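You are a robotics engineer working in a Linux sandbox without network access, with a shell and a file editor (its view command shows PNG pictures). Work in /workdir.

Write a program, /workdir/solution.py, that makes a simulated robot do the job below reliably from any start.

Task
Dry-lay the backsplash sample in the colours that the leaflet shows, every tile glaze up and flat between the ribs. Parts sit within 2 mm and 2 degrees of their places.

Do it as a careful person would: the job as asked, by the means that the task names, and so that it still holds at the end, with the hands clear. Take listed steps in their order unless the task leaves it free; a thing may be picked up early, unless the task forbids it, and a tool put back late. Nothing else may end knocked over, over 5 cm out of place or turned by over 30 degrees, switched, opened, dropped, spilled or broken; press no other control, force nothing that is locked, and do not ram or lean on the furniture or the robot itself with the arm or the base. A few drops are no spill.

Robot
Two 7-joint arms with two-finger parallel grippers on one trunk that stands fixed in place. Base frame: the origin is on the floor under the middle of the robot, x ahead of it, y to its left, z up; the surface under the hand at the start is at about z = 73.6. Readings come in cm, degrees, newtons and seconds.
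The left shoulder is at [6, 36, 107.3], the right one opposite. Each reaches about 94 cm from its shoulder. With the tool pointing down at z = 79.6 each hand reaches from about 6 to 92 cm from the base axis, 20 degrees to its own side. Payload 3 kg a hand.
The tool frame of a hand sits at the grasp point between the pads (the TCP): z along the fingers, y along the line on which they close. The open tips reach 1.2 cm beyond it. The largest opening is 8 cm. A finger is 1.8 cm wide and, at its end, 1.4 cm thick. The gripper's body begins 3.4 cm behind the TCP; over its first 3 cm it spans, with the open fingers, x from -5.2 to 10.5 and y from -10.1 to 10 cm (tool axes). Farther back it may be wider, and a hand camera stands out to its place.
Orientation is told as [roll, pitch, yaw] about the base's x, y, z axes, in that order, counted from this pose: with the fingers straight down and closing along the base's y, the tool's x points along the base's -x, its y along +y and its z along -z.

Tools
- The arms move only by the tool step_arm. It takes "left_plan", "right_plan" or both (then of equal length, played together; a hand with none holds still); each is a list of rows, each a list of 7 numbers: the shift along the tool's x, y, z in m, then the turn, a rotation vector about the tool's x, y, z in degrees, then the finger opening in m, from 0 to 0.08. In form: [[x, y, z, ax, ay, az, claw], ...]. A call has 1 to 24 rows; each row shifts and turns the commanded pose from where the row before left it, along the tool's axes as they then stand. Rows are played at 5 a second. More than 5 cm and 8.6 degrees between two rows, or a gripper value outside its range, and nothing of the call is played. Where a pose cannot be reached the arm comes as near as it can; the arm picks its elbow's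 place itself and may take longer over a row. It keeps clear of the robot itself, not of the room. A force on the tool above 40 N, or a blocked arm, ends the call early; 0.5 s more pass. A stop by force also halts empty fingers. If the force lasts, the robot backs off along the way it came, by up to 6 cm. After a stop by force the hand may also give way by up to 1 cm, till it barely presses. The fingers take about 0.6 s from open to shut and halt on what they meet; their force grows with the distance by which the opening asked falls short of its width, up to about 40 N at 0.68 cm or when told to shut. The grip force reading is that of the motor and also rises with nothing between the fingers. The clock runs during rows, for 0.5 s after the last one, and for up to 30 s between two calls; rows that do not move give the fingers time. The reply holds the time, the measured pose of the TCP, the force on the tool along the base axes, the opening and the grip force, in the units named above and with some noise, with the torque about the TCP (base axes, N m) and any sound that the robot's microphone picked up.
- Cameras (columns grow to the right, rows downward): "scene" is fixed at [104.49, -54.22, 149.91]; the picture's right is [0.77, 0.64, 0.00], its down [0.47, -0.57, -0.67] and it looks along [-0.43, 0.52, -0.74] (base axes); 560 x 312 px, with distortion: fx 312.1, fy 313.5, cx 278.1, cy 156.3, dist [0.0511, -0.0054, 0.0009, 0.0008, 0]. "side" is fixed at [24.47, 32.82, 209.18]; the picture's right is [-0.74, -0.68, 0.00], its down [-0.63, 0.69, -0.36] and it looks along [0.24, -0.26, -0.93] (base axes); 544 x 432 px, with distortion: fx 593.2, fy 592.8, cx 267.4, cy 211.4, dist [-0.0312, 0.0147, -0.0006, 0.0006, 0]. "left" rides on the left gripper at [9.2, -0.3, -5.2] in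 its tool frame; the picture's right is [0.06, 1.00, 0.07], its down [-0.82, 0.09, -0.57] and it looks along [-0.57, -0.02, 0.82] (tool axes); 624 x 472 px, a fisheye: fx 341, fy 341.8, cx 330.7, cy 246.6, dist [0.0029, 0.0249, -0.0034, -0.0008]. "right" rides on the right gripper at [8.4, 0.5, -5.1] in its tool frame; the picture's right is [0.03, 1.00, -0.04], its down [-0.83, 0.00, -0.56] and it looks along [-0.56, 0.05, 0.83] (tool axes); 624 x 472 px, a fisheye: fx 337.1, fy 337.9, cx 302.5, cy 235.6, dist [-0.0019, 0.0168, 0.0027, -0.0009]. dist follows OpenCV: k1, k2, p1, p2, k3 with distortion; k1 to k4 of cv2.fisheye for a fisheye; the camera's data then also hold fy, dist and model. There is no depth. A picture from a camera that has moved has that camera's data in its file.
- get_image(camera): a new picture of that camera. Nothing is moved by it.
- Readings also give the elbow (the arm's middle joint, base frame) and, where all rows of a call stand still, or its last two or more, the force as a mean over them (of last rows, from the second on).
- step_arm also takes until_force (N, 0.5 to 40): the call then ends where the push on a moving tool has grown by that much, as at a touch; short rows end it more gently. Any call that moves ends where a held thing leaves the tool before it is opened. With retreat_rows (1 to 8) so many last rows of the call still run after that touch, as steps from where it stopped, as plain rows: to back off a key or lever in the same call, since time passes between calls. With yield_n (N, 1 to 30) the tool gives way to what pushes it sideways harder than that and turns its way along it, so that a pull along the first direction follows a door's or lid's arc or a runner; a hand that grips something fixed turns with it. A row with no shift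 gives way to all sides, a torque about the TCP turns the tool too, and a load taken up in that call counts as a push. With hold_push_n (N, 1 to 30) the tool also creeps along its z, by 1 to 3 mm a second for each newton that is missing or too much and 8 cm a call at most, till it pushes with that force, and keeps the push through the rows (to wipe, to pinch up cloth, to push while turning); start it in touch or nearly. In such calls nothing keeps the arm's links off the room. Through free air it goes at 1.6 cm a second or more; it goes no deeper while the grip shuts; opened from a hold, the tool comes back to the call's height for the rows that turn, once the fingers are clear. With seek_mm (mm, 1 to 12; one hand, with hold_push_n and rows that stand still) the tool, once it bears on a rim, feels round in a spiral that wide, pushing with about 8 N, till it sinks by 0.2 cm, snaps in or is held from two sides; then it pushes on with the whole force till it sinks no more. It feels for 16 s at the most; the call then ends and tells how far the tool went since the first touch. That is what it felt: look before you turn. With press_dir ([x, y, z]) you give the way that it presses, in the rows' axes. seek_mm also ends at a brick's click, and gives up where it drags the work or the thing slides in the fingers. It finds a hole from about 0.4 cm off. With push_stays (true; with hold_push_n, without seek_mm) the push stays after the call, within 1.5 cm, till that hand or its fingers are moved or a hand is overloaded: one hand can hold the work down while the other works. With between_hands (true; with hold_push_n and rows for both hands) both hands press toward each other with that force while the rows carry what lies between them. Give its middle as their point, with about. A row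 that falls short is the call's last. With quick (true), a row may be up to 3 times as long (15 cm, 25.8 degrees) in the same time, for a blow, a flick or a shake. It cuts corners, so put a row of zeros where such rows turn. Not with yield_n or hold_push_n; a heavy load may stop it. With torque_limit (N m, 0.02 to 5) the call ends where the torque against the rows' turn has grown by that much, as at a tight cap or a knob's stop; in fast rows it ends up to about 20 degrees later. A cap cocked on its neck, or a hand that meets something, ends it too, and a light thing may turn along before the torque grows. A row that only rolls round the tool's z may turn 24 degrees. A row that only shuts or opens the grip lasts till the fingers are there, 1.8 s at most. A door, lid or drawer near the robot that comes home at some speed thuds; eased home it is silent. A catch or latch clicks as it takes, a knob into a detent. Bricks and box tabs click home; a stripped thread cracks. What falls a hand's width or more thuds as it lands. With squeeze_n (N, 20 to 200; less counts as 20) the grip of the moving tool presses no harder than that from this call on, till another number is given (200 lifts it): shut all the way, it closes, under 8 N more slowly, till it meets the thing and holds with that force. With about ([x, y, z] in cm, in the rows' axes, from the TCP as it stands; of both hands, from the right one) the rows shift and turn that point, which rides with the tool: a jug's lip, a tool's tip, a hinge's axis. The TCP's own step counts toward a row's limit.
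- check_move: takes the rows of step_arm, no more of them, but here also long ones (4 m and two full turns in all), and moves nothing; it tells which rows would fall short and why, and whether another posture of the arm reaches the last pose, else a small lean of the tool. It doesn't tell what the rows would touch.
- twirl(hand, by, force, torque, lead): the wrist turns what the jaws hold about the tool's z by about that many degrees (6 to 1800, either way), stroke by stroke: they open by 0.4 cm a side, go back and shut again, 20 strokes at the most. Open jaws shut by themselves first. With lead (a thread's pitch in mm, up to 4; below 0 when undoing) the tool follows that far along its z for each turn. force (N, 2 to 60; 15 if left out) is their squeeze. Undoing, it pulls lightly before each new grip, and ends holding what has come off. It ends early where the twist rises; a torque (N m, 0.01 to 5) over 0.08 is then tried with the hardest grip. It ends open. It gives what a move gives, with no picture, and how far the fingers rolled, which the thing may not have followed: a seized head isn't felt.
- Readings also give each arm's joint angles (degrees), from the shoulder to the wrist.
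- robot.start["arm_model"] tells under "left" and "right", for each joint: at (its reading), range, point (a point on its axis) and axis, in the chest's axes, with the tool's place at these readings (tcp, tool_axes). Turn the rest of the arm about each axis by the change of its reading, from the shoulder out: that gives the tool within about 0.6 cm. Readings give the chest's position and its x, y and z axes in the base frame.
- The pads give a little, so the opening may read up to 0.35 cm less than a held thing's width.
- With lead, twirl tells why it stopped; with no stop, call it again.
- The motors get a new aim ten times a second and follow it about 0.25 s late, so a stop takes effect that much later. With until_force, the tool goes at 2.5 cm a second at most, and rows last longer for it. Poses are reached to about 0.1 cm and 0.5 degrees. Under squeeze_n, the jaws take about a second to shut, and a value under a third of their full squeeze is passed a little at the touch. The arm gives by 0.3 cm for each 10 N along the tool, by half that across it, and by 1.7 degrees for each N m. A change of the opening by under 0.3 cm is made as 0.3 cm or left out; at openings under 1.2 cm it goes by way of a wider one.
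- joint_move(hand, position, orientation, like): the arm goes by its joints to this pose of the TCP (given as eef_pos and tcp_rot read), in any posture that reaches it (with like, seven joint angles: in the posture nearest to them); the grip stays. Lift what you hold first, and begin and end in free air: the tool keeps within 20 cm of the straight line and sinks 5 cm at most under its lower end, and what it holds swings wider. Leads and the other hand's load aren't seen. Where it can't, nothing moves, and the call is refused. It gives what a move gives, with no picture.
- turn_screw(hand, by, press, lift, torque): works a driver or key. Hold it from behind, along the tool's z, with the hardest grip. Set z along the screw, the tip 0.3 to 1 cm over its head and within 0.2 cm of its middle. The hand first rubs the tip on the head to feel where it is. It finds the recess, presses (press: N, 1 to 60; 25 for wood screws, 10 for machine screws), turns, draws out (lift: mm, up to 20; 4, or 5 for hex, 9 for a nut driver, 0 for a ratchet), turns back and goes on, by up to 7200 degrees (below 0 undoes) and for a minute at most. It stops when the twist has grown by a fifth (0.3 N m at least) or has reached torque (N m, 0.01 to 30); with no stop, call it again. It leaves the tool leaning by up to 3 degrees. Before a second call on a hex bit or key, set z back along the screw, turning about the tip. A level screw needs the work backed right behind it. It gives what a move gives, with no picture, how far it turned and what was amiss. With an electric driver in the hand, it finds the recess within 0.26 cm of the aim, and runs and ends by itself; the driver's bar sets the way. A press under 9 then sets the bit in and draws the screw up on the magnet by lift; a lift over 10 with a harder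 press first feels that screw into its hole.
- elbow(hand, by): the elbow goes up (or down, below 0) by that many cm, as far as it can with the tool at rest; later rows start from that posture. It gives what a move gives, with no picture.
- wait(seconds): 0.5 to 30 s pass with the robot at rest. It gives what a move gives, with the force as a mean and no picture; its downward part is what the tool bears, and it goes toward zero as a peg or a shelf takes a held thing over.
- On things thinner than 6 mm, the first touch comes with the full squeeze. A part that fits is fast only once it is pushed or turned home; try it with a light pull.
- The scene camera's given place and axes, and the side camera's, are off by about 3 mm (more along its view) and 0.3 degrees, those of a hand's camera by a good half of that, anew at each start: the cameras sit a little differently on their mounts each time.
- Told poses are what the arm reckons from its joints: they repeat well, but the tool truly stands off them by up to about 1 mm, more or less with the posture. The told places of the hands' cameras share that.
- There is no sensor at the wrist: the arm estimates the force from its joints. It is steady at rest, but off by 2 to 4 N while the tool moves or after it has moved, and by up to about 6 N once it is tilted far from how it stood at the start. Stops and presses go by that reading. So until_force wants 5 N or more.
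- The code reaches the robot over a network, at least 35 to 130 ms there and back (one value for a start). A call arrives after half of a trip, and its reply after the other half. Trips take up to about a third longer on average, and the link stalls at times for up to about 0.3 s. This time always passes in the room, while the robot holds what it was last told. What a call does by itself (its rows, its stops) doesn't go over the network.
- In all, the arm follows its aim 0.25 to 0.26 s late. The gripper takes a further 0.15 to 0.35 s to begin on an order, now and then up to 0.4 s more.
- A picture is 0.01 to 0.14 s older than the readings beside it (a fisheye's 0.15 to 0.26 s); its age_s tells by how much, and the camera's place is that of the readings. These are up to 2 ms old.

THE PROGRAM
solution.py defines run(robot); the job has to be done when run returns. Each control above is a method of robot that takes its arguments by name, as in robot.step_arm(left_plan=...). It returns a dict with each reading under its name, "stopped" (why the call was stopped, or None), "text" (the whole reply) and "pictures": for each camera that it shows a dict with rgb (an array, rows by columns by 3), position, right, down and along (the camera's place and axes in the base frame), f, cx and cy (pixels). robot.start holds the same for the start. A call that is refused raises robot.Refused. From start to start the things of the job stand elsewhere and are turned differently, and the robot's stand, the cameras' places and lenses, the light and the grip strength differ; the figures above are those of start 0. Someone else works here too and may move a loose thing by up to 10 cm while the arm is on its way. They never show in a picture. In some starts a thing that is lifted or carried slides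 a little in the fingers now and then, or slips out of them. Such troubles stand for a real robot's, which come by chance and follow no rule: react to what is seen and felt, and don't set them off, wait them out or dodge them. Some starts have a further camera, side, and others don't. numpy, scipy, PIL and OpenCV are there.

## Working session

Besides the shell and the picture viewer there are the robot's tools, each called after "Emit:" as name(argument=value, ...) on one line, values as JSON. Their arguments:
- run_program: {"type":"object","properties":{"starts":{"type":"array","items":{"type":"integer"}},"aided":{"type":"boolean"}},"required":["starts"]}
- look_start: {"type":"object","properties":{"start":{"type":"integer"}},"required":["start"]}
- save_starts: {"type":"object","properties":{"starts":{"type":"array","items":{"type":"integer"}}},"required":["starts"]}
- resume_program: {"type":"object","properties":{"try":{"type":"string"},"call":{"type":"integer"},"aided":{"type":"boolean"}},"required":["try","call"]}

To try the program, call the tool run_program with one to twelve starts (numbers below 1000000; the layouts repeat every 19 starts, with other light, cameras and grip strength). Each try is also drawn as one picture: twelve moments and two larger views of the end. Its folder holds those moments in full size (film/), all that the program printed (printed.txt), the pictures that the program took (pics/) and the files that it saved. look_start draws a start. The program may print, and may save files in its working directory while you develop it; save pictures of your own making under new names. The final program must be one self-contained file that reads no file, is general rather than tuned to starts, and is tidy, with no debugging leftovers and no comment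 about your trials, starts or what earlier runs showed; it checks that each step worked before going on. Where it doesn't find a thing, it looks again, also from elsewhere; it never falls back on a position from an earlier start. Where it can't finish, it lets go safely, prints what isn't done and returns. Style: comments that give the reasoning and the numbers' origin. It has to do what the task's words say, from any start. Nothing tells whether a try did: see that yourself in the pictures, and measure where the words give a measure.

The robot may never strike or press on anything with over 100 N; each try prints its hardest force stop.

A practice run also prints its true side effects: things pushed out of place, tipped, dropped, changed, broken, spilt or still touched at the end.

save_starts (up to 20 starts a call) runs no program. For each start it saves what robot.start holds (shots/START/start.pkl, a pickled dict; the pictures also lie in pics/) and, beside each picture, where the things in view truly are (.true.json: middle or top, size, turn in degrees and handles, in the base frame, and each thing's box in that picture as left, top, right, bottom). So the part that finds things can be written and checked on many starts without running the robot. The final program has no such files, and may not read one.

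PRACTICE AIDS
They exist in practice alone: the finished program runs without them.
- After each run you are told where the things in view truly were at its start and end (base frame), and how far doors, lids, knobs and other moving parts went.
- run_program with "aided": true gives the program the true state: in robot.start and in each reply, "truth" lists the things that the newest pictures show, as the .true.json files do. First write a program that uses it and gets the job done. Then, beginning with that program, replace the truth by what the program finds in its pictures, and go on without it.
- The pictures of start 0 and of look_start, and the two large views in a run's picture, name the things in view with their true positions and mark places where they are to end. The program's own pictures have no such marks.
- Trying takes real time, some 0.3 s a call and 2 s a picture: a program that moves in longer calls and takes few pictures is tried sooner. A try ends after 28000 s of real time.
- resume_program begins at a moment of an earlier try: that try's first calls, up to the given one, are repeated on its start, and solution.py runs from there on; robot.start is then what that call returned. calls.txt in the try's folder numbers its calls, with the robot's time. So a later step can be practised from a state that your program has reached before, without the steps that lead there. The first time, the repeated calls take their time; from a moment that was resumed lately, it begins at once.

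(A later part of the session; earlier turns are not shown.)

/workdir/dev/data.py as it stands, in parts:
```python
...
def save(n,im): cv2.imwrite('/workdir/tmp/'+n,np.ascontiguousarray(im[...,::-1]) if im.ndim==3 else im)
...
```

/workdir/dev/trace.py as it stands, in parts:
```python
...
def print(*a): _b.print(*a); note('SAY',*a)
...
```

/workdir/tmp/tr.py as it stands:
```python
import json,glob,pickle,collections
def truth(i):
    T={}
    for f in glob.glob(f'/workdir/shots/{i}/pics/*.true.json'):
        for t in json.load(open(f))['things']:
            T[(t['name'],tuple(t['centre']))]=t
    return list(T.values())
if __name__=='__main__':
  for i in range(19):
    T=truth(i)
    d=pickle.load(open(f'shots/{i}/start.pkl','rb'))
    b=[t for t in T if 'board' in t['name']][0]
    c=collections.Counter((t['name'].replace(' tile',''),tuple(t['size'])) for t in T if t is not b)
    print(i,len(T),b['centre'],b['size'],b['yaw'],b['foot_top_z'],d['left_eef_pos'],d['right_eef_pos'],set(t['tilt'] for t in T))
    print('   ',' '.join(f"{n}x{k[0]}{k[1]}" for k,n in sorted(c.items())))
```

View /workdir/start0/pics/000_scene.png

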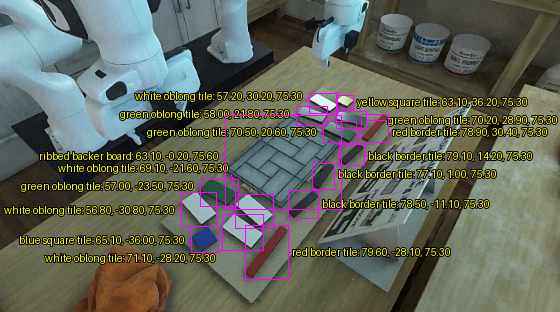

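```bash
cd /workdir && sed -n 1,175p runs/008_start0/detail.txt | cut -c1-200; ls runs/008_start0/pics | head -60 | tr '\n' ' '
```

```text
    1 1.8 l 6 {} [55.95, 18.98, 103.56] [0.0, 0.0, 0.0] F [0.3, 1.9, 0.2] g 8.01 
    2 get_image
    3 4.7 r 8 {} [55.98, -18.98, 103.57] [0.0, -0.1, 0.0] F [0.8, -1.3, -0.9] g 8.01 
    4 get_image
    5 8.6 r 12 {} [41.98, -45.98, 99.59] [-0.1, -0.1, 0.0] F [-0.7, -1.4, -2.4] g 8.01 
    6 12.4 l 11 {} [57.25, 9.66, 80.75] [-0.1, 0.2, 1.1] F [0.3, 1.8, -0.1] g 0.0 
    7 13.9 l 3 {'until_force': 9} [57.23, 9.62, 79.66] [-0.1, 0.2, 1.1] F [1.5, 1.4, 0.7] g 0.0 
    8 14.9 l 2 {} [57.29, 9.71, 79.59] [0.2, -0.2, 1.1] F [-0.7, -0.4, 1.2] g 0.0 
    9 19.2 l 24 {'until_force': 6} [57.38, 9.71, 77.23] [0.2, -0.2, 1.1] F [0.4, 1.1, 2.3] g 0.0 stopped in row 18 (left hand): the force on the tool changed by as much as was asked; the 
  touch measure_board left -0.39
    10 20.3 l 2 {} [57.33, 9.73, 80.81] [0.2, -0.2, 1.1] F [0.9, 0.9, 0.6] g 0.0 
    11 22.9 l 7 {} [62.38, 2.58, 81.03] [-0.3, 0.1, 0.7] F [0.2, 0.2, 0.9] g 7.96 
    12 get_image
    13 26.9 l 16 {} [60.41, 5.57, 81.01] [0.2, -0.2, -89.0] F [-1.0, 0.8, 0.1] g 7.96 
    14 get_image
    15 30.7 l 15 {} [60.4, 2.59, 85.03] [0.0, 0.1, -168.9] F [0.6, 0.8, 0.5] g 7.96 
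    16 get_image
    17 34.3 l 14 {} [62.48, -0.39, 87.06] [-0.1, -0.1, -89.1] F [-0.1, 1.9, 0.3] g 7.96 
    18 get_image
    19 38.3 l 16 {} [62.41, 2.58, 89.02] [-0.4, 0.0, 0.6] F [0.3, 0.1, 0.5] g 7.96 
    20 get_image
 board left [63.15 -0.2  76.01] 0.96 1.0305 [ 0.25  0.32  0.13 -0.11  0.12  0.18]
    21 42.9 l 17 {} [42.0, 46.11, 99.49] [-0.2, 0.0, -0.1] F [1.3, 1.5, 0.9] g 7.96 
    22 47.8 r 16 {} [58.12, -5.45, 80.31] [-0.1, 0.1, 0.7] F [0.5, -1.4, -0.9] g 0.0 
    23 49.3 r 3 {'until_force': 9} [58.14, -5.45, 79.21] [-0.1, 0.1, 0.7] F [0.8, 0.1, -1.1] g 0.0 
    24 50.4 r 2 {} [58.0, -5.44, 79.21] [0.2, -0.3, 1.3] F [-0.1, -0.6, -2.1] g 0.0 
    25 51.4 r 2 {} [58.15, -5.44, 79.23] [-0.1, 0.1, 1.3] F [0.6, -0.8, -2.6] g 0.0 
    26 52.5 r 2 {} [58.13, -5.45, 79.23] [-0.1, 0.1, 0.8] F [0.9, -0.7, -2.7] g 0.0 
    27 56.4 r 24 {'until_force': 6} [58.08, -5.45, 77.28] [-0.1, 0.1, 0.8] F [0.9, -0.6, -1.5] g 0.0 stopped in row 17 (right hand): the force on the tool changed by as much as was asked; the
  touch measure_board right 0.05
    28 57.5 r 2 {} [58.05, -5.43, 80.43] [-0.1, 0.1, 0.8] F [-0.7, -1.4, -2.1] g 0.0 
    29 60.1 r 6 {} [63.23, -3.22, 81.09] [-0.1, 0.1, 0.8] F [-0.3, 0.2, -2.5] g 7.96 
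    30 get_image
    31 64.1 r 16 {} [61.25, -6.24, 81.11] [-0.2, 0.1, 90.7] F [0.4, -0.1, -0.8] g 7.96 
    32 get_image
    33 67.7 r 14 {} [61.17, -3.25, 85.1] [-0.1, 0.3, 170.8] F [0.8, -0.3, -1.1] g 7.96 
    34 get_image
    35 71.5 r 15 {} [63.1, -0.18, 87.03] [-0.1, 0.0, 91.0] F [0.7, -0.9, -1.6] g 7.96 
    36 get_image
    37 75.5 r 16 {} [63.13, -3.19, 89.07] [0.0, -0.2, 0.8] F [0.4, 0.1, -1.5] g 7.96 
    38 get_image
 board right [63.2  -0.23 76.06] 0.86 1.0311 [ 0.03  0.18 -0.01  0.01 -0.21  0.12]
    39 78.5 r 9 {} [74.08, 3.9, 102.1] [0.0, -32.8, 0.8] F [-1.8, -0.2, -2.0] g 7.96 
    40 get_image
    41 80.7 r 7 {} [74.26, -7.09, 102.03] [-0.1, -33.0, 0.9] F [-0.4, -0.3, -1.1] g 7.96 
    42 get_image
 leaflet bbbgwwgygwgwbrr [ 22.75  26.84  -2.35  24.16 -19.04  -2.35] 60.1
 survey
    43 86.7 r 17 {} [41.91, -46.04, 99.57] [0.0, 0.1, -0.1] F [0.3, -1.3, -2.2] g 7.96 
    44 89.5 l 11 {} [59.66, 26.81, 98.96] [-0.3, 0.1, 0.6] F [1.7, 2.2, -0.3] g 7.96 
    45 get_image
    46 92.2 l 9 {} [67.88, 10.92, 99.06] [-0.3, 0.1, 0.6] F [0.2, 1.4, 0.1] g 7.96 
    47 get_image
  fit follow_board board -0.4 -0.3 0.4 0.0 0.0 0.0 sup 0.96 n 374 sd [0.11 0.14 0.05]
    48 99.2 l 15 {} [42.02, 46.13, 99.56] [-0.2, 0.2, 0.0] F [0.6, 0.3, -0.1] g 7.96 
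    49 102.0 r 11 {} [60.54, -27.29, 99.03] [0.0, 0.2, 0.7] F [0.8, -0.5, -2.8] g 7.96 
    50 get_image
    51 104.6 r 9 {} [68.3, -11.16, 99.08] [0.0, 0.2, 0.7] F [0.6, -1.9, -1.8] g 7.96 
    52 get_image
  fit follow_board board 0.4 -0.1 0.4 0.0 -0.0 -0.0 sup 0.94 n 724 sd [0.07 0.08 0.04]
 surveyed 15 bla [79.18 14.24 75.36] y85 t0; bla [ 78.56 -11.12  75.36] y83 t0; bla [77.07  1.03 75.38] y97 t0; gre [ 57.05 -23.48  75.36] y8 t0; gre [70.2  28.94 75.41] y18 t0; gre [57.99 21.82 75.41
FILL Tile 1 (black) (1.75, 2, 2, 0.5, 90)
 plan lay left bla [77.07  1.03 75.38] y97 t0 hold [0.   0.   1.51] 0 slack 0.8 
    53 113.5 r 15 {} [41.93, -46.03, 99.6] [0.0, 0.1, -0.1] F [0.7, -0.9, -1.2] g 7.96 
    54 117.9 l 19 {} [76.09, 1.42, 82.0] [0.1, 0.0, -83.1] F [0.7, 2.0, 0.4] g 7.96 
    55 get_image
  locate black -0.2 0.8 -0.5 -0.0 -0.1 -0.8 sup 1.00 n 21 [76.99  1.   75.34] 96.2
    56 119.8 l 5 {} [76.94, 0.96, 80.5] [-0.2, 0.0, -83.9] F [0.4, 0.5, 0.9] g 2.57 
    57 121.8 l 3 {'until_force': 9} [76.91, 0.96, 78.14] [-0.2, 0.0, -83.9] F [0.6, 0.6, 0.6] g 2.57 
    58 122.9 l 2 {} [76.98, 1.02, 78.05] [-0.2, 0.0, -83.9] F [-0.4, 0.7, 0.2] g 2.57 
    59 124.4 l 3 {'until_force': 6} [77.02, 1.04, 76.86] [0.2, 0.2, -83.9] F [0.5, 0.8, 0.5] g 2.57 
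    60 125.4 l 1 {} [77.02, 1.04, 76.87] [0.2, 0.2, -83.9] F [0.4, 0.8, 0.6] g 2.16 
    61 get_image
  fit pick black -1.0 0.3 -0.1 0.0 0.1 -0.6 sup 0.94 n 19 sd [0.22 0.17 0.27]
    62 127.0 l 4 {} [77.01, 1.03, 80.27] [0.2, 0.3, -83.9] F [0.8, 1.8, -1.3] g 2.16 
    63 129.9 l 11 {} [69.25, 12.18, 80.25] [0.0, -0.2, -88.4] F [1.0, 1.2, 0.1] g 2.16 
    64 get_image
  fit aim_at black 0.4 -0.1 -0.1 0.0 0.6 0.4 sup 0.83 n 19 sd [0.24 0.12 0.19]
  fit follow_board board -0.2 1.0 0.1 0.0 0.0 -0.1 sup 0.99 n 92 sd [0.18 0.16 0.09]
    65 132.1 l 7 {} [74.79, 8.43, 80.32] [0.2, 0.1, -88.4] F [0.7, 1.6, -1.1] g 2.16 
    66 get_image
  fit aim_at black -0.2 -0.2 0.0 0.0 -0.2 0.1 sup 1.00 n 19 sd [0.21 0.12 0.18]
  fit follow_board board 0.1 -0.2 -0.0 0.0 0.0 -0.1 sup 0.98 n 204 sd [0.12 0.1  0.06]
    67 134.2 l 6 {} [71.98, 10.35, 80.27] [0.2, 0.5, -88.9] F [0.8, 0.2, -0.6] g 2.16 
    68 135.5 l 3 {'until_force': 9} [72.0, 10.37, 79.59] [0.2, 0.5, -88.9] F [0.7, 1.7, -0.4] g 2.16 
    69 137.2 l 5 {'until_force': 6} [71.98, 10.38, 78.83] [0.2, 0.5, -88.9] F [-0.3, 0.3, -0.4] g 2.16 
    70 139.5 l 8 {'until_force': 6} [72.03, 10.29, 78.13] [0.3, 0.5, -89.1] F [0.2, -0.1, 0.8] g 2.16 stopped in row 8 (left hand): the force on the tool changed by as much as was asked; the c
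  release [-0.59 -0.38 -0.23]
    71 140.8 l 1 {} [72.03, 10.36, 78.1] [0.3, 0.5, -89.0] F [2.1, 2.7, 0.0] g 2.86 
    72 141.6 l 1 {} [71.98, 10.38, 80.27] [0.2, 0.5, -89.1] F [1.0, 1.3, -0.7] g 2.86 
    73 144.2 l 5 {} [72.01, 11.83, 82.87] [0.1, -0.2, -89.1] F [0.3, -0.2, 0.9] g 8.01 
    74 get_image
  fit follow_board board 0.2 0.4 0.3 0.0 0.0 0.1 sup 0.90 n 132 sd [0.16 0.17 0.08]
  fit tile_in black 0.5 2.0 1.3 0.3 -0.9 -0.3 sup 1.00 n 30 sd [0.59 0.17 0.2 ]
    75 146.9 l 5 {} [72.02, 10.4, 80.33] [0.1, -0.2, -89.1] F [-1.0, 1.3, 0.7] g 0.0 
    76 148.3 l 3 {'until_force': 9} [71.95, 10.32, 79.58] [0.1, -0.2, -89.1] F [0.5, -0.1, 1.0] g 0.0 
    77 149.3 l 2 {} [72.06, 10.34, 79.56] [-0.2, 0.2, -89.1] F [-1.2, 1.8, 0.2] g 0.0 
    78 150.4 l 2 {} [71.97, 10.27, 79.55] [0.1, -0.2, -89.1] F [1.2, 1.8, 1.4] g 0.0 
    79 153.3 l 16 {'until_force': 6} [72.0, 10.26, 78.42] [0.1, -0.2, -89.1] F [0.1, 0.5, 1.8] g 0.0 stopped in row 11 (left hand): the force on the tool changed by as much as was asked; the 
  touch settle left 0.00
FILL Tile 2 (black) (1.75, 0, 2, 0.5, 90)
 plan lay right bla [ 78.56 -11.12  75.36] y83 t0 hold [0.   0.   1.51] 0 slack 3.3 
    80 154.5 l 3 {} [71.97, 10.28, 86.36] [0.1, -0.2, -89.1] F [0.3, 0.5, 0.3] g 0.0 
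    81 159.6 l 17 {} [41.96, 45.96, 99.68] [0.3, 0.0, -0.2] F [0.6, 1.0, 2.2] g 8.01 
    82 163.8 r 18 {} [78.53, -11.21, 81.87] [0.2, -0.1, 83.1] F [0.7, -1.0, -1.8] g 7.96 
    83 get_image
  locate black 0.7 -0.5 -0.1 -0.0 -0.1 -0.7 sup 0.92 n 33 [ 78.62 -11.05  75.35] 82.7
    84 166.1 r 7 {} [78.61, -11.12, 80.3] [0.0, -0.1, 82.6] F [0.1, -0.1, -3.4] g 2.57 
    85 168.0 r 3 {'until_force': 9} [78.6, -11.13, 78.0] [0.0, -0.1, 82.6] F [1.8, -0.8, -2.1] g 2.57 
    86 169.1 r 2 {} [78.67, -11.06, 78.12] [0.0, -0.1, 82.6] F [1.3, 0.2, -1.5] g 2.57 
    87 170.6 r 3 {'until_force': 6} [78.72, -11.07, 76.93] [0.0, -0.1, 82.6] F [1.5, -1.5, -1.2] g 2.57 
    88 171.8 r 1 {} [78.72, -11.07, 76.94] [0.0, -0.1, 82.6] F [1.7, -1.4, -1.4] g 2.16 
    89 get_image
  fit pick black 0.5 -0.0 0.0 0.0 -0.1 0.1 sup 0.97 n 19 sd [0.19 0.15 0.23]
    90 173.4 r 4 {} [78.67, -11.09, 80.35] [0.0, -0.1, 82.6] F [0.8, -1.5, -2.4] g 2.16 
    91 176.3 r 11 {} [69.52, -2.09, 80.34] [0.0, 0.1, 90.7] F [0.9, -0.1, -3.0] g 2.16 
    92 get_image
  fit aim_at black -0.1 -0.4 0.0 0.0 0.2 0.2 sup 0.81 n 19 sd [0.21 0.13 0.19]
  fit follow_board board 0.2 -0.6 0.2 -0.0 0.0 -0.1 sup 0.98 n 100 sd [0.11 0.15 0.07]
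    93 178.3 r 6 {} [72.21, -0.09, 80.37] [-0.1, 0.1, 90.7] F [1.7, -1.7, -1.6] g 2.16 
    94 179.7 r 3 {'until_force': 9} [72.19, -0.11, 79.66] [-0.1, 0.1, 90.7] F [-0.1, -1.1, -1.4] g 2.16 
    95 181.5 r 6 {'until_force': 6} [72.24, -0.07, 78.89] [-0.1, 0.1, 90.7] F [-0.5, -2.0, -1.7] g 2.16 
    96 182.6 r 2 {} [72.16, -0.17, 78.94] [0.2, -0.3, 90.7] F [0.1, -0.9, -1.9] g 2.16 
    97 183.6 r 2 {} [72.21, -0.11, 78.9] [-0.1, 0.1, 90.2] F [-0.3, -0.5, -2.4] g 2.16 
    98 184.6 r 2 {} [72.22, -0.13, 78.87] [0.3, -0.3, 90.7] F [-0.4, -1.0, -2.3] g 2.16 
    99 186.9 r 8 {'until_force': 6} [72.28, -0.07, 78.2] [0.2, -0.3, 90.7] F [0.0, -0.7, -1.2] g 2.16 stopped in row 8 (right hand): the force on the tool changed by as much as was asked; the 
  release [ 0.47 -0.7   0.12]
    100 188.5 r 1 {} [72.28, -0.07, 78.2] [0.2, -0.3, 90.7] F [0.0, -0.7, -1.2] g 2.86 
    101 189.3 r 1 {} [72.2, -0.13, 80.25] [0.3, -0.2, 90.7] F [-0.2, -0.2, -2.4] g 2.86 
    102 191.7 r 5 {} [72.19, -1.66, 82.96] [0.0, 0.2, 90.7] F [-1.0, -0.2, -1.3] g 7.98 
    103 get_image
  fit follow_board board -0.4 0.3 -0.0 -0.0 0.0 -0.0 sup 0.98 n 103 sd [0.14 0.12 0.09]
  fit tile_in black 1.7 -1.7 -0.5 0.6 -3.5 -0.2 sup 0.94 n 30 sd [0.61 0.19 0.26]
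    104 194.4 r 5 {} [72.14, -0.17, 80.4] [0.0, 0.2, 91.1] F [0.2, -0.5, -2.4] g 0.0 
    105 195.7 r 3 {'until_force': 9} [72.23, -0.1, 79.62] [0.0, 0.2, 91.1] F [-1.2, -1.2, -2.7] g 0.0 
    106 198.5 r 16 {'until_force': 6} [72.24, -0.1, 78.5] [0.0, 0.1, 91.1] F [-0.7, -0.7, -1.3] g 0.0 stopped in row 11 (right hand): the force on the tool changed by as much as was asked; the
  touch settle right 0.03
FILL Tile 3 (black) (1.75, -2, 2, 0.5, 90)
 plan fetch left bla [79.18 14.24 75.36] y85 t0 hold [0.   0.13 1.4 ] 6 slack 5.6 [46.8   2.59 74.18]
    107 200.2 r 3 {} [72.16, -0.09, 86.36] [0.0, 0.2, 91.1] F [0.4, 0.4, -3.4] g 0.0 
    108 205.3 r 19 {} [41.85, -46.01, 99.52] [0.1, -0.2, -0.1] F [0.5, -0.9, -1.6] g 7.96 
    109 209.5 l 18 {} [78.93, 14.21, 81.62] [5.9, 0.3, -95.1] F [-0.3, 1.7, 1.3] g 8.01 
    110 get_image
  locate black -0.1 1.3 -0.1 -0.1 -0.1 -0.7 sup 1.00 n 23 [79.05 14.24 75.35] 84.4
    111 211.8 l 7 {} [78.65, 14.2, 80.83] [6.0, 0.4, -95.6] F [-0.4, 2.0, -1.1] g 2.6 
    112 214.0 l 3 {'until_force': 9} [78.7, 14.26, 77.84] [6.0, 0.4, -95.6] F [1.1, 1.3, -1.2] g 2.6 
    113 215.0 l 2 {} [78.82, 14.25, 77.95] [6.3, 0.1, -95.6] F [0.4, 0.8, -0.2] g 2.6 
    114 216.5 l 3 {'until_force': 6} [78.91, 14.23, 76.73] [6.3, 0.1, -95.6] F [0.4, -0.2, 0.5] g 2.6 
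    115 217.8 l 1 {} [78.93, 14.24, 76.77] [6.0, -0.3, -95.6] F [0.8, 1.4, 0.5] g 2.18 
    116 get_image
  fit pick black -0.8 0.6 -0.0 0.0 -0.1 -0.6 sup 1.00 n 19 sd [0.22 0.16 0.25]
    117 219.4 l 4 {} [78.95, 14.23, 80.16] [6.0, -0.3, -95.6] F [0.4, 1.1, -0.9] g 2.18 
    118 224.4 l 22 {} [46.7, 2.76, 80.19] [6.2, -0.2, -88.9] F [0.3, 1.0, -0.3] g 2.18 
    119 226.6 l 3 {'until_force': 9} [46.71, 2.76, 77.19] [6.2, -0.2, -88.9] F [-1.1, 0.3, -1.3] g 2.18 
    120 230.1 l 16 {'until_force': 6} [46.69, 2.74, 75.59] [6.2, -0.2, -88.9] F [-0.4, 1.4, 0.7] g 2.18 stopped in row 14 (left hand): the force on the tool changed by as much as was asked; the 
  release [-46.63  73.13 -24.34]
    121 231.3 l 1 {} [46.69, 2.74, 75.59] [6.2, -0.2, -88.9] F [-0.3, 1.0, 0.2] g 2.89 
 plan lay right bla [46.8   2.59 74.18] y91 t0 hold [0.   0.   1.51] 0 slack 23.3 
    122 232.7 l 4 {} [46.76, 2.73, 86.94] [6.1, -0.2, -88.9] F [0.8, 1.1, 0.5] g 2.89 
    123 237.4 l 16 {} [41.87, 46.01, 99.63] [0.1, 0.2, 0.3] F [2.3, 0.8, 1.0] g 7.98 
    124 241.7 r 18 {} [46.79, 2.58, 80.67] [-0.2, -0.1, 90.7] F [-1.2, -1.4, -3.0] g 7.96 
    125 get_image
  locate black 2.9 -0.1 0.0 -0.0 -0.0 0.4 sup 0.87 n 33 [46.8   2.88 74.18] 91.2
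    126 244.2 r 5 {} [46.8, 2.84, 80.34] [-0.3, -0.1, 91.2] F [-0.4, -1.9, -2.5] g 2.55 
    127 246.7 r 3 {'until_force': 9} [46.84, 2.84, 76.88] [-0.3, -0.1, 91.2] F [0.7, -0.6, -1.6] g 2.55 
    128 248.2 r 3 {'until_force': 6} [46.84, 2.85, 75.65] [-0.2, -0.1, 91.2] F [1.3, -1.4, -2.2] g 2.55 
    129 249.2 r 1 {} [46.84, 2.84, 75.66] [-0.3, -0.1, 91.2] F [1.2, -1.3, -2.2] g 2.16 
    130 get_image
  fit pick black 0.2 -0.1 -0.2 0.0 -0.2 -0.0 sup 1.00 n 19 sd [0.19 0.14 0.22]
    131 251.1 r 5 {} [46.85, 2.85, 80.14] [-0.2, -0.1, 91.2] F [1.1, -1.1, -2.1] g 2.16 
    132 255.3 r 18 {} [69.62, -12.49, 80.22] [-0.4, 0.2, 90.7] F [0.3, -1.7, -2.9] g 2.16 
    133 get_image
  fit aim_at black 0.0 -0.0 0.0 -0.0 0.0 0.0 sup 0.83 n 19 sd [0.2  0.12 0.18]
  fit follow_board board 0.3 -0.5 0.1 -0.0 -0.0 0.0 sup 0.96 n 80 sd [0.27 0.16 0.11]
    134 257.6 r 7 {} [75.01, -8.4, 80.28] [-0.3, 0.2, 90.7] F [0.0, -0.6, -2.9] g 2.16 
000_left.json 000_left.png 000_right.json 000_right.png 000_scene.json 000_scene.png 000_side.json 000_side.png 002_left.json 002_left.png 004_right.json 004_right.png 015_left.json 015_left.png 018_left.json 018_left.png 020_left.json 020_left.png 023_left.json 023_left.png 025_left.json 025_left.png 038_right.json 038_right.png 041_right.json 041_right.png 043_right.json 043_right.png 046_right.json 046_right.png 048_right.json 048_right.png 051_right.json 051_right.png 053_right.json 053_right.png 057_left.json 057_left.png 060_left.json 060_left.png 064_right.json 064_right.png 067_right.json 067_right.png 071_left.json 071_left.png 078_left.json 078_left.png 082_left.json 082_left.png 084_left.json 084_left.png 094_left.json 094_left.png 1000_right.json 1000_right.png 1002_right.json 1002_right.png 1005_left.json 1005_left.png 
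```

```bash
cd /workdir && python -c "
from PIL import Image
im=Image.open('runs/008_start0/pics/051_right.png'); print(im.size)
im.crop((60,20,600,330)).resize((1620,930),Image.LANCZOS).save('tmp/a.png')"; head -30 runs/008_start0/calls.txt | cut -c1-220; cat dev/data.py dev/cache.py
```

```text
(624, 472)
1 1.8 s step_arm
2 2.0 s get_image
3 4.7 s step_arm
4 4.8 s get_image
5 8.6 s step_arm
6 12.4 s step_arm
7 13.9 s step_arm
8 14.9 s step_arm
9 19.2 s step_arm
10 20.3 s step_arm
11 22.9 s step_arm
12 23.1 s get_image
13 26.9 s step_arm
14 27.1 s get_image
15 30.7 s step_arm
16 30.9 s get_image
17 34.3 s step_arm
18 34.5 s get_image
19 38.3 s step_arm
20 38.5 s get_image
21 42.9 s step_arm
22 47.8 s step_arm
23 49.3 s step_arm
24 50.4 s step_arm
25 51.4 s step_arm
26 52.5 s step_arm
27 56.4 s step_arm
28 57.5 s step_arm
29 60.1 s step_arm
30 60.2 s get_image
import sys,pickle,glob,types,os
import numpy as np, cv2
np.set_printoptions(precision=2,suppress=True,linewidth=200)
src=''.join(open(f).read() for f in sorted(glob.glob('/workdir/src/[a-z]_*.py')))
open('/workdir/tmp/sol.py','w').write(src); sys.path.insert(0,'/workdir/tmp')
import sol as S
from sol import *
def save(n,im): cv2.imwrite('/workdir/tmp/'+n,np.ascontiguousarray(im[...,::-1]) if im.ndim==3 else im)
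def load(d):
    L=pickle.load(open(f'/workdir/runs/{d}/log.pkl','rb')); out=[]; M={'left':np.zeros(6),'right':np.zeros(6)}
    for t,r in L:
        if 'time_s' in r: last=r
        if t=='start': continue
        for h,p in r['pictures'].items():
            if h not in M: continue
            tool=Pose(last[h+'_eef_pos'],Rotation.from_euler('xyz',last[h+'_tcp_rot'],degrees=True).as_matrix()@DOWN)
            v=View(p,M[h],hand_boxes(tool,last[h+'_finger_gap'])); v.tag=t; v.h=h; v.tool=tool; v.gap=last[h+'_finger_gap']; v.truth=r['truth']; out.append(v)
    touch=[r for t,r in L if t=='touch']
    return out,M,{h:r[h+'_eef_pos'][2]-TIP for h,r in zip(M,touch)}
def draw(v,models,others=(),z=2):
    im=cv2.resize(v.rgb.astype(np.uint8),None,fx=z,fy=z,interpolation=cv2.INTER_CUBIC)
    for m in models:
        k=Marks(v,m,others,0.1)
        for p,n,o,s in zip(k.pixels,k.normals,k.offsets,k.strength):
            good=((abs(o)<1.5)&(s>.15)).any(); t=np.array([-n[1],n[0]])*2.5
            cv2.line(im,tuple(np.int32(((p-t+.5)*z-.5)*16)),tuple(np.int32(((p+t+.5)*z-.5)*16)),(0,255,255) if good else (255,0,255),1,cv2.LINE_AA,4)
    return im[::-1,::-1]
def grid(ims,n):
    ims=list(ims)
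    while len(ims)%n: ims.append(np.zeros_like(ims[0]))
    return np.vstack([np.hstack(ims[j:j+n]) for j in range(0,len(ims),n)])
def calibrated(d,verbose=False):
    V,M,floor=load(d)
    B=[q for v in V for q in v.truth if 'ribbed' in q['name']][0]
    out={}
    for h in M:
        b0=Board(Pose([B['centre'][0]+.2,B['centre'][1]-.2,floor[h]],turn(z=B['yaw']+91)),B['size'][0]/31.3*1.01,{})
        vs=[v for v in V if v.h==h and v.tag in('cal',)]
        b,sup=calibrate(b0,vs); out[h]=b
        if verbose:
            print(d,h,'sup %.2f'%sup,b.pose.p-[*B['centre'][:2],B['foot_top_z'][1]-.5],'yaw %.2f'%(b.pose.yaw-B['yaw']-90),'tilt %.2f'%b.pose.tilt,'size %.2f'%(b.scale*31.3),B['size'][0],M[h])
            if verbose>1:
              for v in vs:
                f=fit(b,[v],(),[.2,.2,.2,.3,.3,.3],.2); e=b.pose.inverse()@f.model.pose
                print('    ',e.p*10,turn_vector(e.R),'%.2f'%f.support,f.count)
    return V,out
import sys; sys.path.insert(0,'/workdir/dev')
from data import *
import re
OLD=[('black',1.75,2),('black',1.75,0),('black',1.75,-2),('yellow',0,1.5),('green',1,1),('white',.5,2.5),('white',-.5,.5),('green',-1,2),('blue',0,-1.5),('green',.5,-.5),('white',1,-2),('green',-.5,-2.5),('white',-1,-1),('red',-1.75,1.5),('red',-1.75,-1.5)]
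def near(v,col,p): 
    c=[q for q in v.truth if col in q['name'] and 'tile' in q['name']]
    return min(c,key=lambda q:np.linalg.norm(np.array(q['centre'][:2])-p[:2])) if c else None
six=lambda e:np.r_[e.p*10,turn_vector(e.R)]
F=lambda a:' '.join('%5.1f'%x for x in a)
sys.path.insert(0,'/workdir/tmp')
from tr import truth
SHOTS=sorted(map(int,os.listdir('/workdir/shots')))
def layout(st):
    T={}
    for s in SHOTS:
        if s%19==st%19:
            for q in truth(s): T[q['name'],round(q['centre'][0]),round(q['centre'][1])]=q
    T=list(T.values())
    B=([q for q in T if 'ribbed' in q['name']]+[{'name': 'ribbed backer board', 'centre': [63.0, 4.6, 75.9], 'size': [31.3, 21.3, 1.7], 'yaw': -93.0, 'tilt': 0, 'foot_top_z': [75.0, 76.7]}])[0]
    b=Board(Pose([*B['centre'][:2],B['foot_top_z'][1]-.5],turn(z=B['yaw']+90)),B['size'][0]/31.3,{})
    tiles=[b.tile(q['name'].split()[0],Pose(q['centre'],turn(z=q['yaw']))) for q in truth(st%19) if q['name'].endswith('tile')]
    return b,tiles
def start_views(st):
    d=pickle.load(open(f'/workdir/shots/{st}/start.pkl','rb')); out=[]
    for h in('left','right'):
        tool=Pose(d[h+'_eef_pos'],Rotation.from_euler('xyz',d[h+'_tcp_rot'],degrees=True).as_matrix()@DOWN)
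        out.append(View(d['pictures'][h],np.zeros(6),hand_boxes(tool,8)))
    return out
```

View /workdir/tmp/a.png

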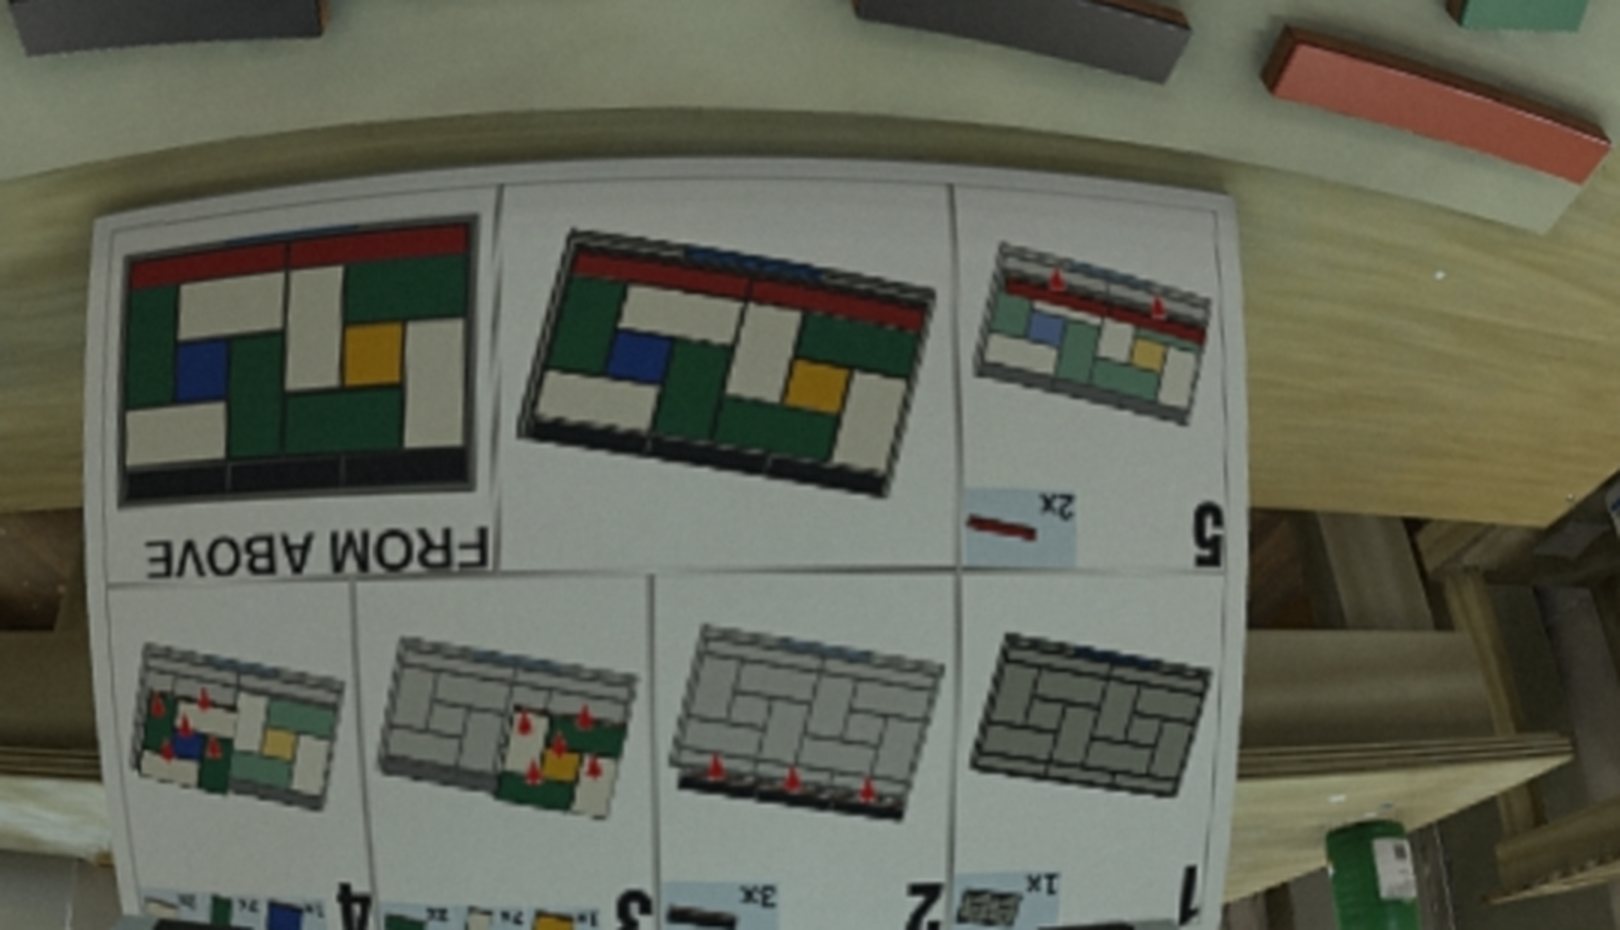

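```bash
cd /workdir && sed -n 175,813p runs/008_start0/detail.txt | grep -E "FILL|follow_board|release|touch|SAY|plan" | cut -c1-130
```

```text
  fit follow_board board 0.0 0.1 0.1 -0.0 -0.0 0.0 sup 0.96 n 179 sd [0.16 0.1  0.07]
  release [ 0.11 -0.19  0.18]
  fit follow_board board 0.5 -0.2 0.2 -0.0 0.0 -0.1 sup 0.98 n 98 sd [0.23 0.16 0.08]
  touch settle right 0.01
FILL Tile 4 (green) (1, 1, 2, 1, 90)
 plan lay left gre [70.57 20.65 75.44] y3 t0 hold [0.   0.   1.51] 0 slack 13.5 
  fit follow_board board -0.5 0.4 -0.4 -0.0 0.0 0.2 sup 0.94 n 78 sd [0.14 0.09 0.06]
  release [-0.63 -0.54  3.66]
  fit follow_board board -0.3 0.1 0.2 0.0 0.0 -0.1 sup 0.81 n 118 sd [0.19 0.17 0.08]
  touch settle left -0.01
FILL Tile 5 (white) (0.5, 2.5, 2, 1, 0)
 plan lay left whi [57.24 30.24 75.41] y175 t0 hold [0.   0.   1.51] 0 slack 28.0 
  fit follow_board board 0.0 0.0 -0.1 0.0 0.0 0.0 sup 0.97 n 73 sd [0.1  0.11 0.06]
  release [ 0.37 -0.33  3.06]
  fit follow_board board 0.1 0.1 0.1 -0.0 0.0 0.1 sup 0.97 n 64 sd [0.17 0.15 0.09]
  touch settle left 0.02
FILL Tile 6 (white) (-0.5, 0.5, 2, 1, 0)
 plan lay right whi [ 69.1  -21.64  75.41] y176 t0 hold [0.   0.   1.51] 0 slack 15.1 
  fit follow_board board -0.2 -0.6 -0.1 0.0 0.0 -0.2 sup 0.99 n 77 sd [0.09 0.15 0.05]
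  release [0.17 0.55 0.48]
  fit follow_board board -0.1 0.6 -0.2 0.0 0.0 0.0 sup 0.98 n 104 sd [0.08 0.16 0.05]
  touch settle right 0.01
FILL Tile 7 (green) (-1, 2, 2, 1, 90)
 plan lay left gre [57.99 21.82 75.41] y11 t0 hold [0.   0.   1.51] 0 slack 25.8 
  fit follow_board board 0.4 0.0 0.0 -0.0 0.0 0.1 sup 0.96 n 33 sd [0.35 0.28 0.1 ]
  fit follow_board board -0.1 -0.4 -0.3 -0.0 0.0 0.1 sup 0.88 n 82 sd [0.14 0.11 0.06]
  release [-0.05 -0.35  2.87]
  fit follow_board board -0.3 0.4 0.2 -0.0 0.0 -0.1 sup 0.89 n 95 sd [0.13 0.18 0.08]
  touch settle left 0.01
FILL Tile 8 (yellow) (0, 1.5, 1, 1, 0)
 plan lay left yel [63.1  36.27 75.38] y-0 t0 hold [0.   0.   1.51] 0 slack 22.6 
  fit follow_board board 0.4 -0.4 0.9 -0.0 0.0 0.2 sup 0.95 n 45 sd [0.17 0.13 0.09]
  release [-0.68 -0.81  3.69]
  fit follow_board board -0.2 0.2 0.2 -0.0 0.0 -0.1 sup 0.80 n 106 sd [0.18 0.18 0.09]
  touch settle left -0.01
FILL Tile 9 (green) (0.5, -0.5, 2, 1, 0)
 plan lay right gre [ 57.05 -23.48  75.36] y8 t0 hold [0.   0.   1.51] 0 slack 27.1 
  fit follow_board board -0.1 -0.2 -0.0 0.0 0.0 -0.2 sup 0.96 n 24 sd [0.43 0.39 0.31]
  fit follow_board board 0.3 -0.4 -0.4 -0.0 -0.0 0.1 sup 1.00 n 63 sd [0.14 0.09 0.1 ]
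  release [ 0.5  -0.07  2.44]
  fit follow_board board -0.3 0.1 -0.1 -0.0 -0.0 0.0 sup 0.88 n 53 sd [0.16 0.2  0.12]
  touch settle right -0.01
FILL Tile 10 (white) (1, -2, 2, 1, 90)
 plan lay right whi [ 71.2  -28.26  75.37] y3 t0 hold [0.   0.   1.51] 0 slack 14.2 
  fit follow_board board 0.3 0.1 -0.1 0.0 0.0 -0.1 sup 0.96 n 36 sd [0.29 0.18 0.11]
  fit follow_board board -0.0 0.1 -0.1 0.0 0.0 0.1 sup 0.93 n 102 sd [0.2  0.1  0.08]
  release [ 0.53 -0.32  2.41]
  fit follow_board board 0.5 -0.0 0.3 -0.0 0.0 -0.1 sup 0.90 n 54 sd [0.47 0.21 0.14]
  touch settle right 0.02
FILL Tile 11 (green) (-0.5, -2.5, 2, 1, 0)
 plan lay left gre [70.2  28.94 75.41] y18 t0 hold [0.   0.   1.51] 0 slack 15.2 
  fit follow_board board -0.6 -0.1 0.0 -0.0 0.0 0.2 sup 1.00 n 41 sd [0.16 0.18 0.09]
  release [ 0.68 -0.13  0.27]
  fit follow_board board 0.2 -0.1 -0.2 0.0 -0.0 -0.1 sup 0.96 n 48 sd [0.2  0.25 0.12]
  touch settle left -0.01
FILL Tile 12 (white) (-1, -1, 2, 1, 90)
 plan lay right whi [ 56.8  -30.85  75.37] y173 t0 hold [0.   0.   1.51] 0 slack 28.5 
  fit follow_board board -0.1 0.0 0.0 -0.0 0.0 -0.0 sup 0.50 n 18 sd [0.48 3.   0.23]
  fit follow_board board -0.4 0.1 -0.2 0.0 -0.0 0.0 sup 0.94 n 47 sd [0.2  0.27 0.13]
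  fit follow_board board -0.0 -0.2 -0.2 0.0 -0.0 0.0 sup 0.75 n 71 sd [0.17 0.17 0.1 ]
  release [ 0.72 -0.5   2.91]
  fit follow_board board 0.5 0.4 -0.1 0.0 -0.0 -0.1 sup 0.96 n 45 sd [0.15 0.22 0.08]
  touch settle right 0.01
FILL Tile 13 (blue) (0, -1.5, 1, 1, 0)
 plan lay right blu [ 65.07 -36.    75.36] y78 t0 hold [0.   0.   1.51] 0 slack 20.7 
  fit follow_board board 0.0 1.5 0.3 -0.0 0.0 -0.0 sup 0.78 n 35 sd [0.56 0.17 0.13]
  fit follow_board board -0.3 2.3 -0.0 -0.0 0.0 0.0 sup 0.63 n 53 sd [0.22 0.2  0.12]
  fit follow_board board -0.7 -0.5 -0.2 -0.0 -0.0 0.4 sup 0.55 n 85 sd [0.21 0.17 0.11]
SAY Tile 13 (blue): the board is not where it was.
  release [-162.69   85.51  -24.12]
  fit follow_board board 0.1 -4.0 -0.4 0.0 -0.0 0.1 sup 0.77 n 140 sd [0.14 0.27 0.07]
 plan lay left blu [ 45.89 -24.1   74.17] y91 t0 hold [0.   0.   1.51] 0 slack 7.6 
  fit follow_board board -0.4 0.3 0.5 -0.0 0.0 0.2 sup 1.00 n 18 sd [0.71 0.73 0.37]
  fit follow_board board 0.1 -0.7 0.2 -0.0 0.0 -0.1 sup 1.00 n 39 sd [0.21 0.27 0.15]
  fit follow_board board 0.3 -0.1 0.0 -0.0 0.0 -0.2 sup 0.97 n 56 sd [0.14 0.2  0.09]
  release [-0.1  -0.28  3.04]
  fit follow_board board -0.3 0.4 0.0 0.0 0.0 0.1 sup 0.83 n 15 sd [0.49 0.52 0.25]
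  touch settle left 0.00
FILL Tile 14 (red) (-1.75, 1.5, 3, 0.5, 90)
 plan lay left red [79.29 30.67 75.36] y90 t0 hold [0.   0.   1.51] 0 slack 6.4 
 plan lay right red [ 79.62 -28.13  75.36] y94 t0 hold [0.   0.   1.51] 0 slack 5.9 
  fit follow_board board -0.5 0.3 0.0 -0.0 -0.0 -0.1 sup 1.00 n 13 sd [0.24 0.39 0.2 ]
  fit follow_board board -0.1 -0.0 -0.1 0.0 -0.0 -0.0 sup 1.00 n 24 sd [0.11 0.28 0.15]
  release [ 0.55 -0.33  3.48]
  fit follow_board board 0.0 1.7 -0.2 0.0 -0.0 -0.0 sup 1.00 n 9 sd [0.24 0.89 0.55]
  touch settle right 0.01
FILL Tile 15 (red) (-1.75, -1.5, 3, 0.5, 90)
 plan slide left red [78.94 30.42 75.36] y91 t0 lean 0 [0.92 0.4  0.  ]
  touch slide left 0.02
 plan lay left red [79.94 30.89 75.35] y91 t0 hold [0.   0.   1.51] 0 slack 5.8 
 plan slide left red [79.86 30.76 75.36] y89 t0 lean 0 [0.92 0.4  0.  ]
  touch slide left 0.04
 plan lay left red [80.86 31.17 75.35] y89 t0 hold [0.   0.   1.51] 0 slack 4.9 
  fit follow_board board 0.8 0.0 -0.0 0.0 -0.0 0.1 sup 0.50 n 6 sd [0.34 3.   0.41]
  fit follow_board board 0.7 -0.6 -0.3 0.0 -0.0 0.0 sup 0.99 n 22 sd [0.13 0.32 0.17]
  release [-0.37  0.44  3.98]
  fit follow_board board 0.0 0.0 0.0 0.0 0.0 0.0 sup 0.00 n 0 sd [3.  3.  0.7]
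  touch settle left 0.00
  fit follow_board board 1.5 0.0 -0.0 -0.0 -0.0 0.1 sup 0.29 n 57 sd [0.18 3.   0.09]
SAY Tile 2 (black) does not pass the last look.
SAY Tile 3 (black) does not pass the last look.
SAY Tile 4 (green) does not pass the last look.
SAY Tile 5 (white) does not pass the last look.
SAY Tile 7 (green) does not pass the last look.
SAY Tile 8 (yellow) does not pass the last look.
SAY Tile 9 (green) does not pass the last look.
SAY Tile 10 (white) does not pass the last look.
SAY Tile 11 (green) does not pass the last look.
SAY Tile 12 (white) does not pass the last look.
SAY Tile 13 (blue) does not pass the last look.
SAY Tile 14 (red) does not pass the last look.
SAY Tile 15 (red) does not pass the last look.
```

```bash
cd /workdir && cat runs/008_start0/pics/051_right.json; echo; ls runs/008_start0/pics/*.png | sed 's/.*\///' | sort -n | sed -n 5,100p | tr '\n' ' '; grep -n get_image runs/008_start0/detail.txt | head -96 | awk '{printf "%s ",$2}'; tail -3 runs/008_start0/calls.txt;  tail -3 runs/008_start15/calls.txt; ls -la --time-style=full-iso runs/008_start0/pics/{002_left,051_right,094_left}.png
```

```text
{"position": [64.35, 4.21, 101.82], "right": [-0.0591, 0.998, 0.0202], "down": [0.3953, 0.0048, 0.9185], "along": [0.9166, 0.0622, -0.3949], "f": 337.1, "cx": 302.5, "cy": 235.6, "fy": 337.9, "dist": [-0.0019, 0.0168, 0.0027, -0.0009], "model": "fisheye", "age_s": 0.191}
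002_left.png 004_right.png 015_left.png 018_left.png 020_left.png 023_left.png 025_left.png 038_right.png 041_right.png 043_right.png 046_right.png 048_right.png 051_right.png 053_right.png 057_left.png 060_left.png 064_right.png 067_right.png 071_left.png 078_left.png 082_left.png 084_left.png 094_left.png 105_right.png 112_right.png 115_right.png 128_right.png 137_left.png 143_left.png 154_right.png 159_right.png 163_right.png 165_right.png 179_right.png 191_left.png 199_left.png 203_left.png 214_left.png 223_left.png 230_left.png 233_left.png 242_left.png 250_right.png 259_right.png 262_right.png 273_right.png 283_left.png 289_left.png 292_left.png 294_left.png 308_left.png 318_left.png 326_left.png 329_left.png 340_left.png 350_right.png 357_right.png 360_right.png 362_right.png 377_right.png 384_right.png 393_right.png 396_right.png 398_right.png 406_right.png 415_left.png 422_left.png 425_left.png 434_left.png 445_right.png 451_right.png 454_right.png 457_right.png 459_right.png 467_right.png 474_right.png 483_right.png 486_right.png 488_right.png 490_right.png 497_right.png 499_right.png 503_left.png 511_left.png 514_left.png 516_left.png 518_left.png 527_left.png 537_left.png 541_right.png 547_right.png 551_right.png 553_right.png 565_right.png 573_left.png 581_left.png 2 4 12 14 16 18 20 30 32 34 36 38 40 42 45 47 50 52 55 61 64 66 74 83 89 92 103 110 116 125 130 133 135 148 158 166 169 180 188 194 197 205 213 221 224 234 243 249 252 254 267 276 284 287 297 306 313 316 318 332 339 347 350 352 360 368 375 378 387 397 403 406 408 410 418 425 433 436 438 440 447 449 452 460 463 465 467 476 485 489 495 499 501 512 520 528 5888 21639.2 s get_image
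5889 21641.7 s step_arm
5890 21641.8 s get_image
4814 14627.6 s get_image
4815 14629.9 s step_arm
4816 14630.0 s get_image
-rw-r--r-- 1 agent agent 405944 1970-01-01 00:00:00.000000000 +0000 runs/008_start0/pics/002_left.png
-rw-r--r-- 1 agent agent 400686 1970-01-01 00:00:00.000000000 +0000 runs/008_start0/pics/051_right.png
-rw-r--r-- 1 agent agent 393176 1970-01-01 00:00:00.000000000 +0000 runs/008_start0/pics/094_left.png
```

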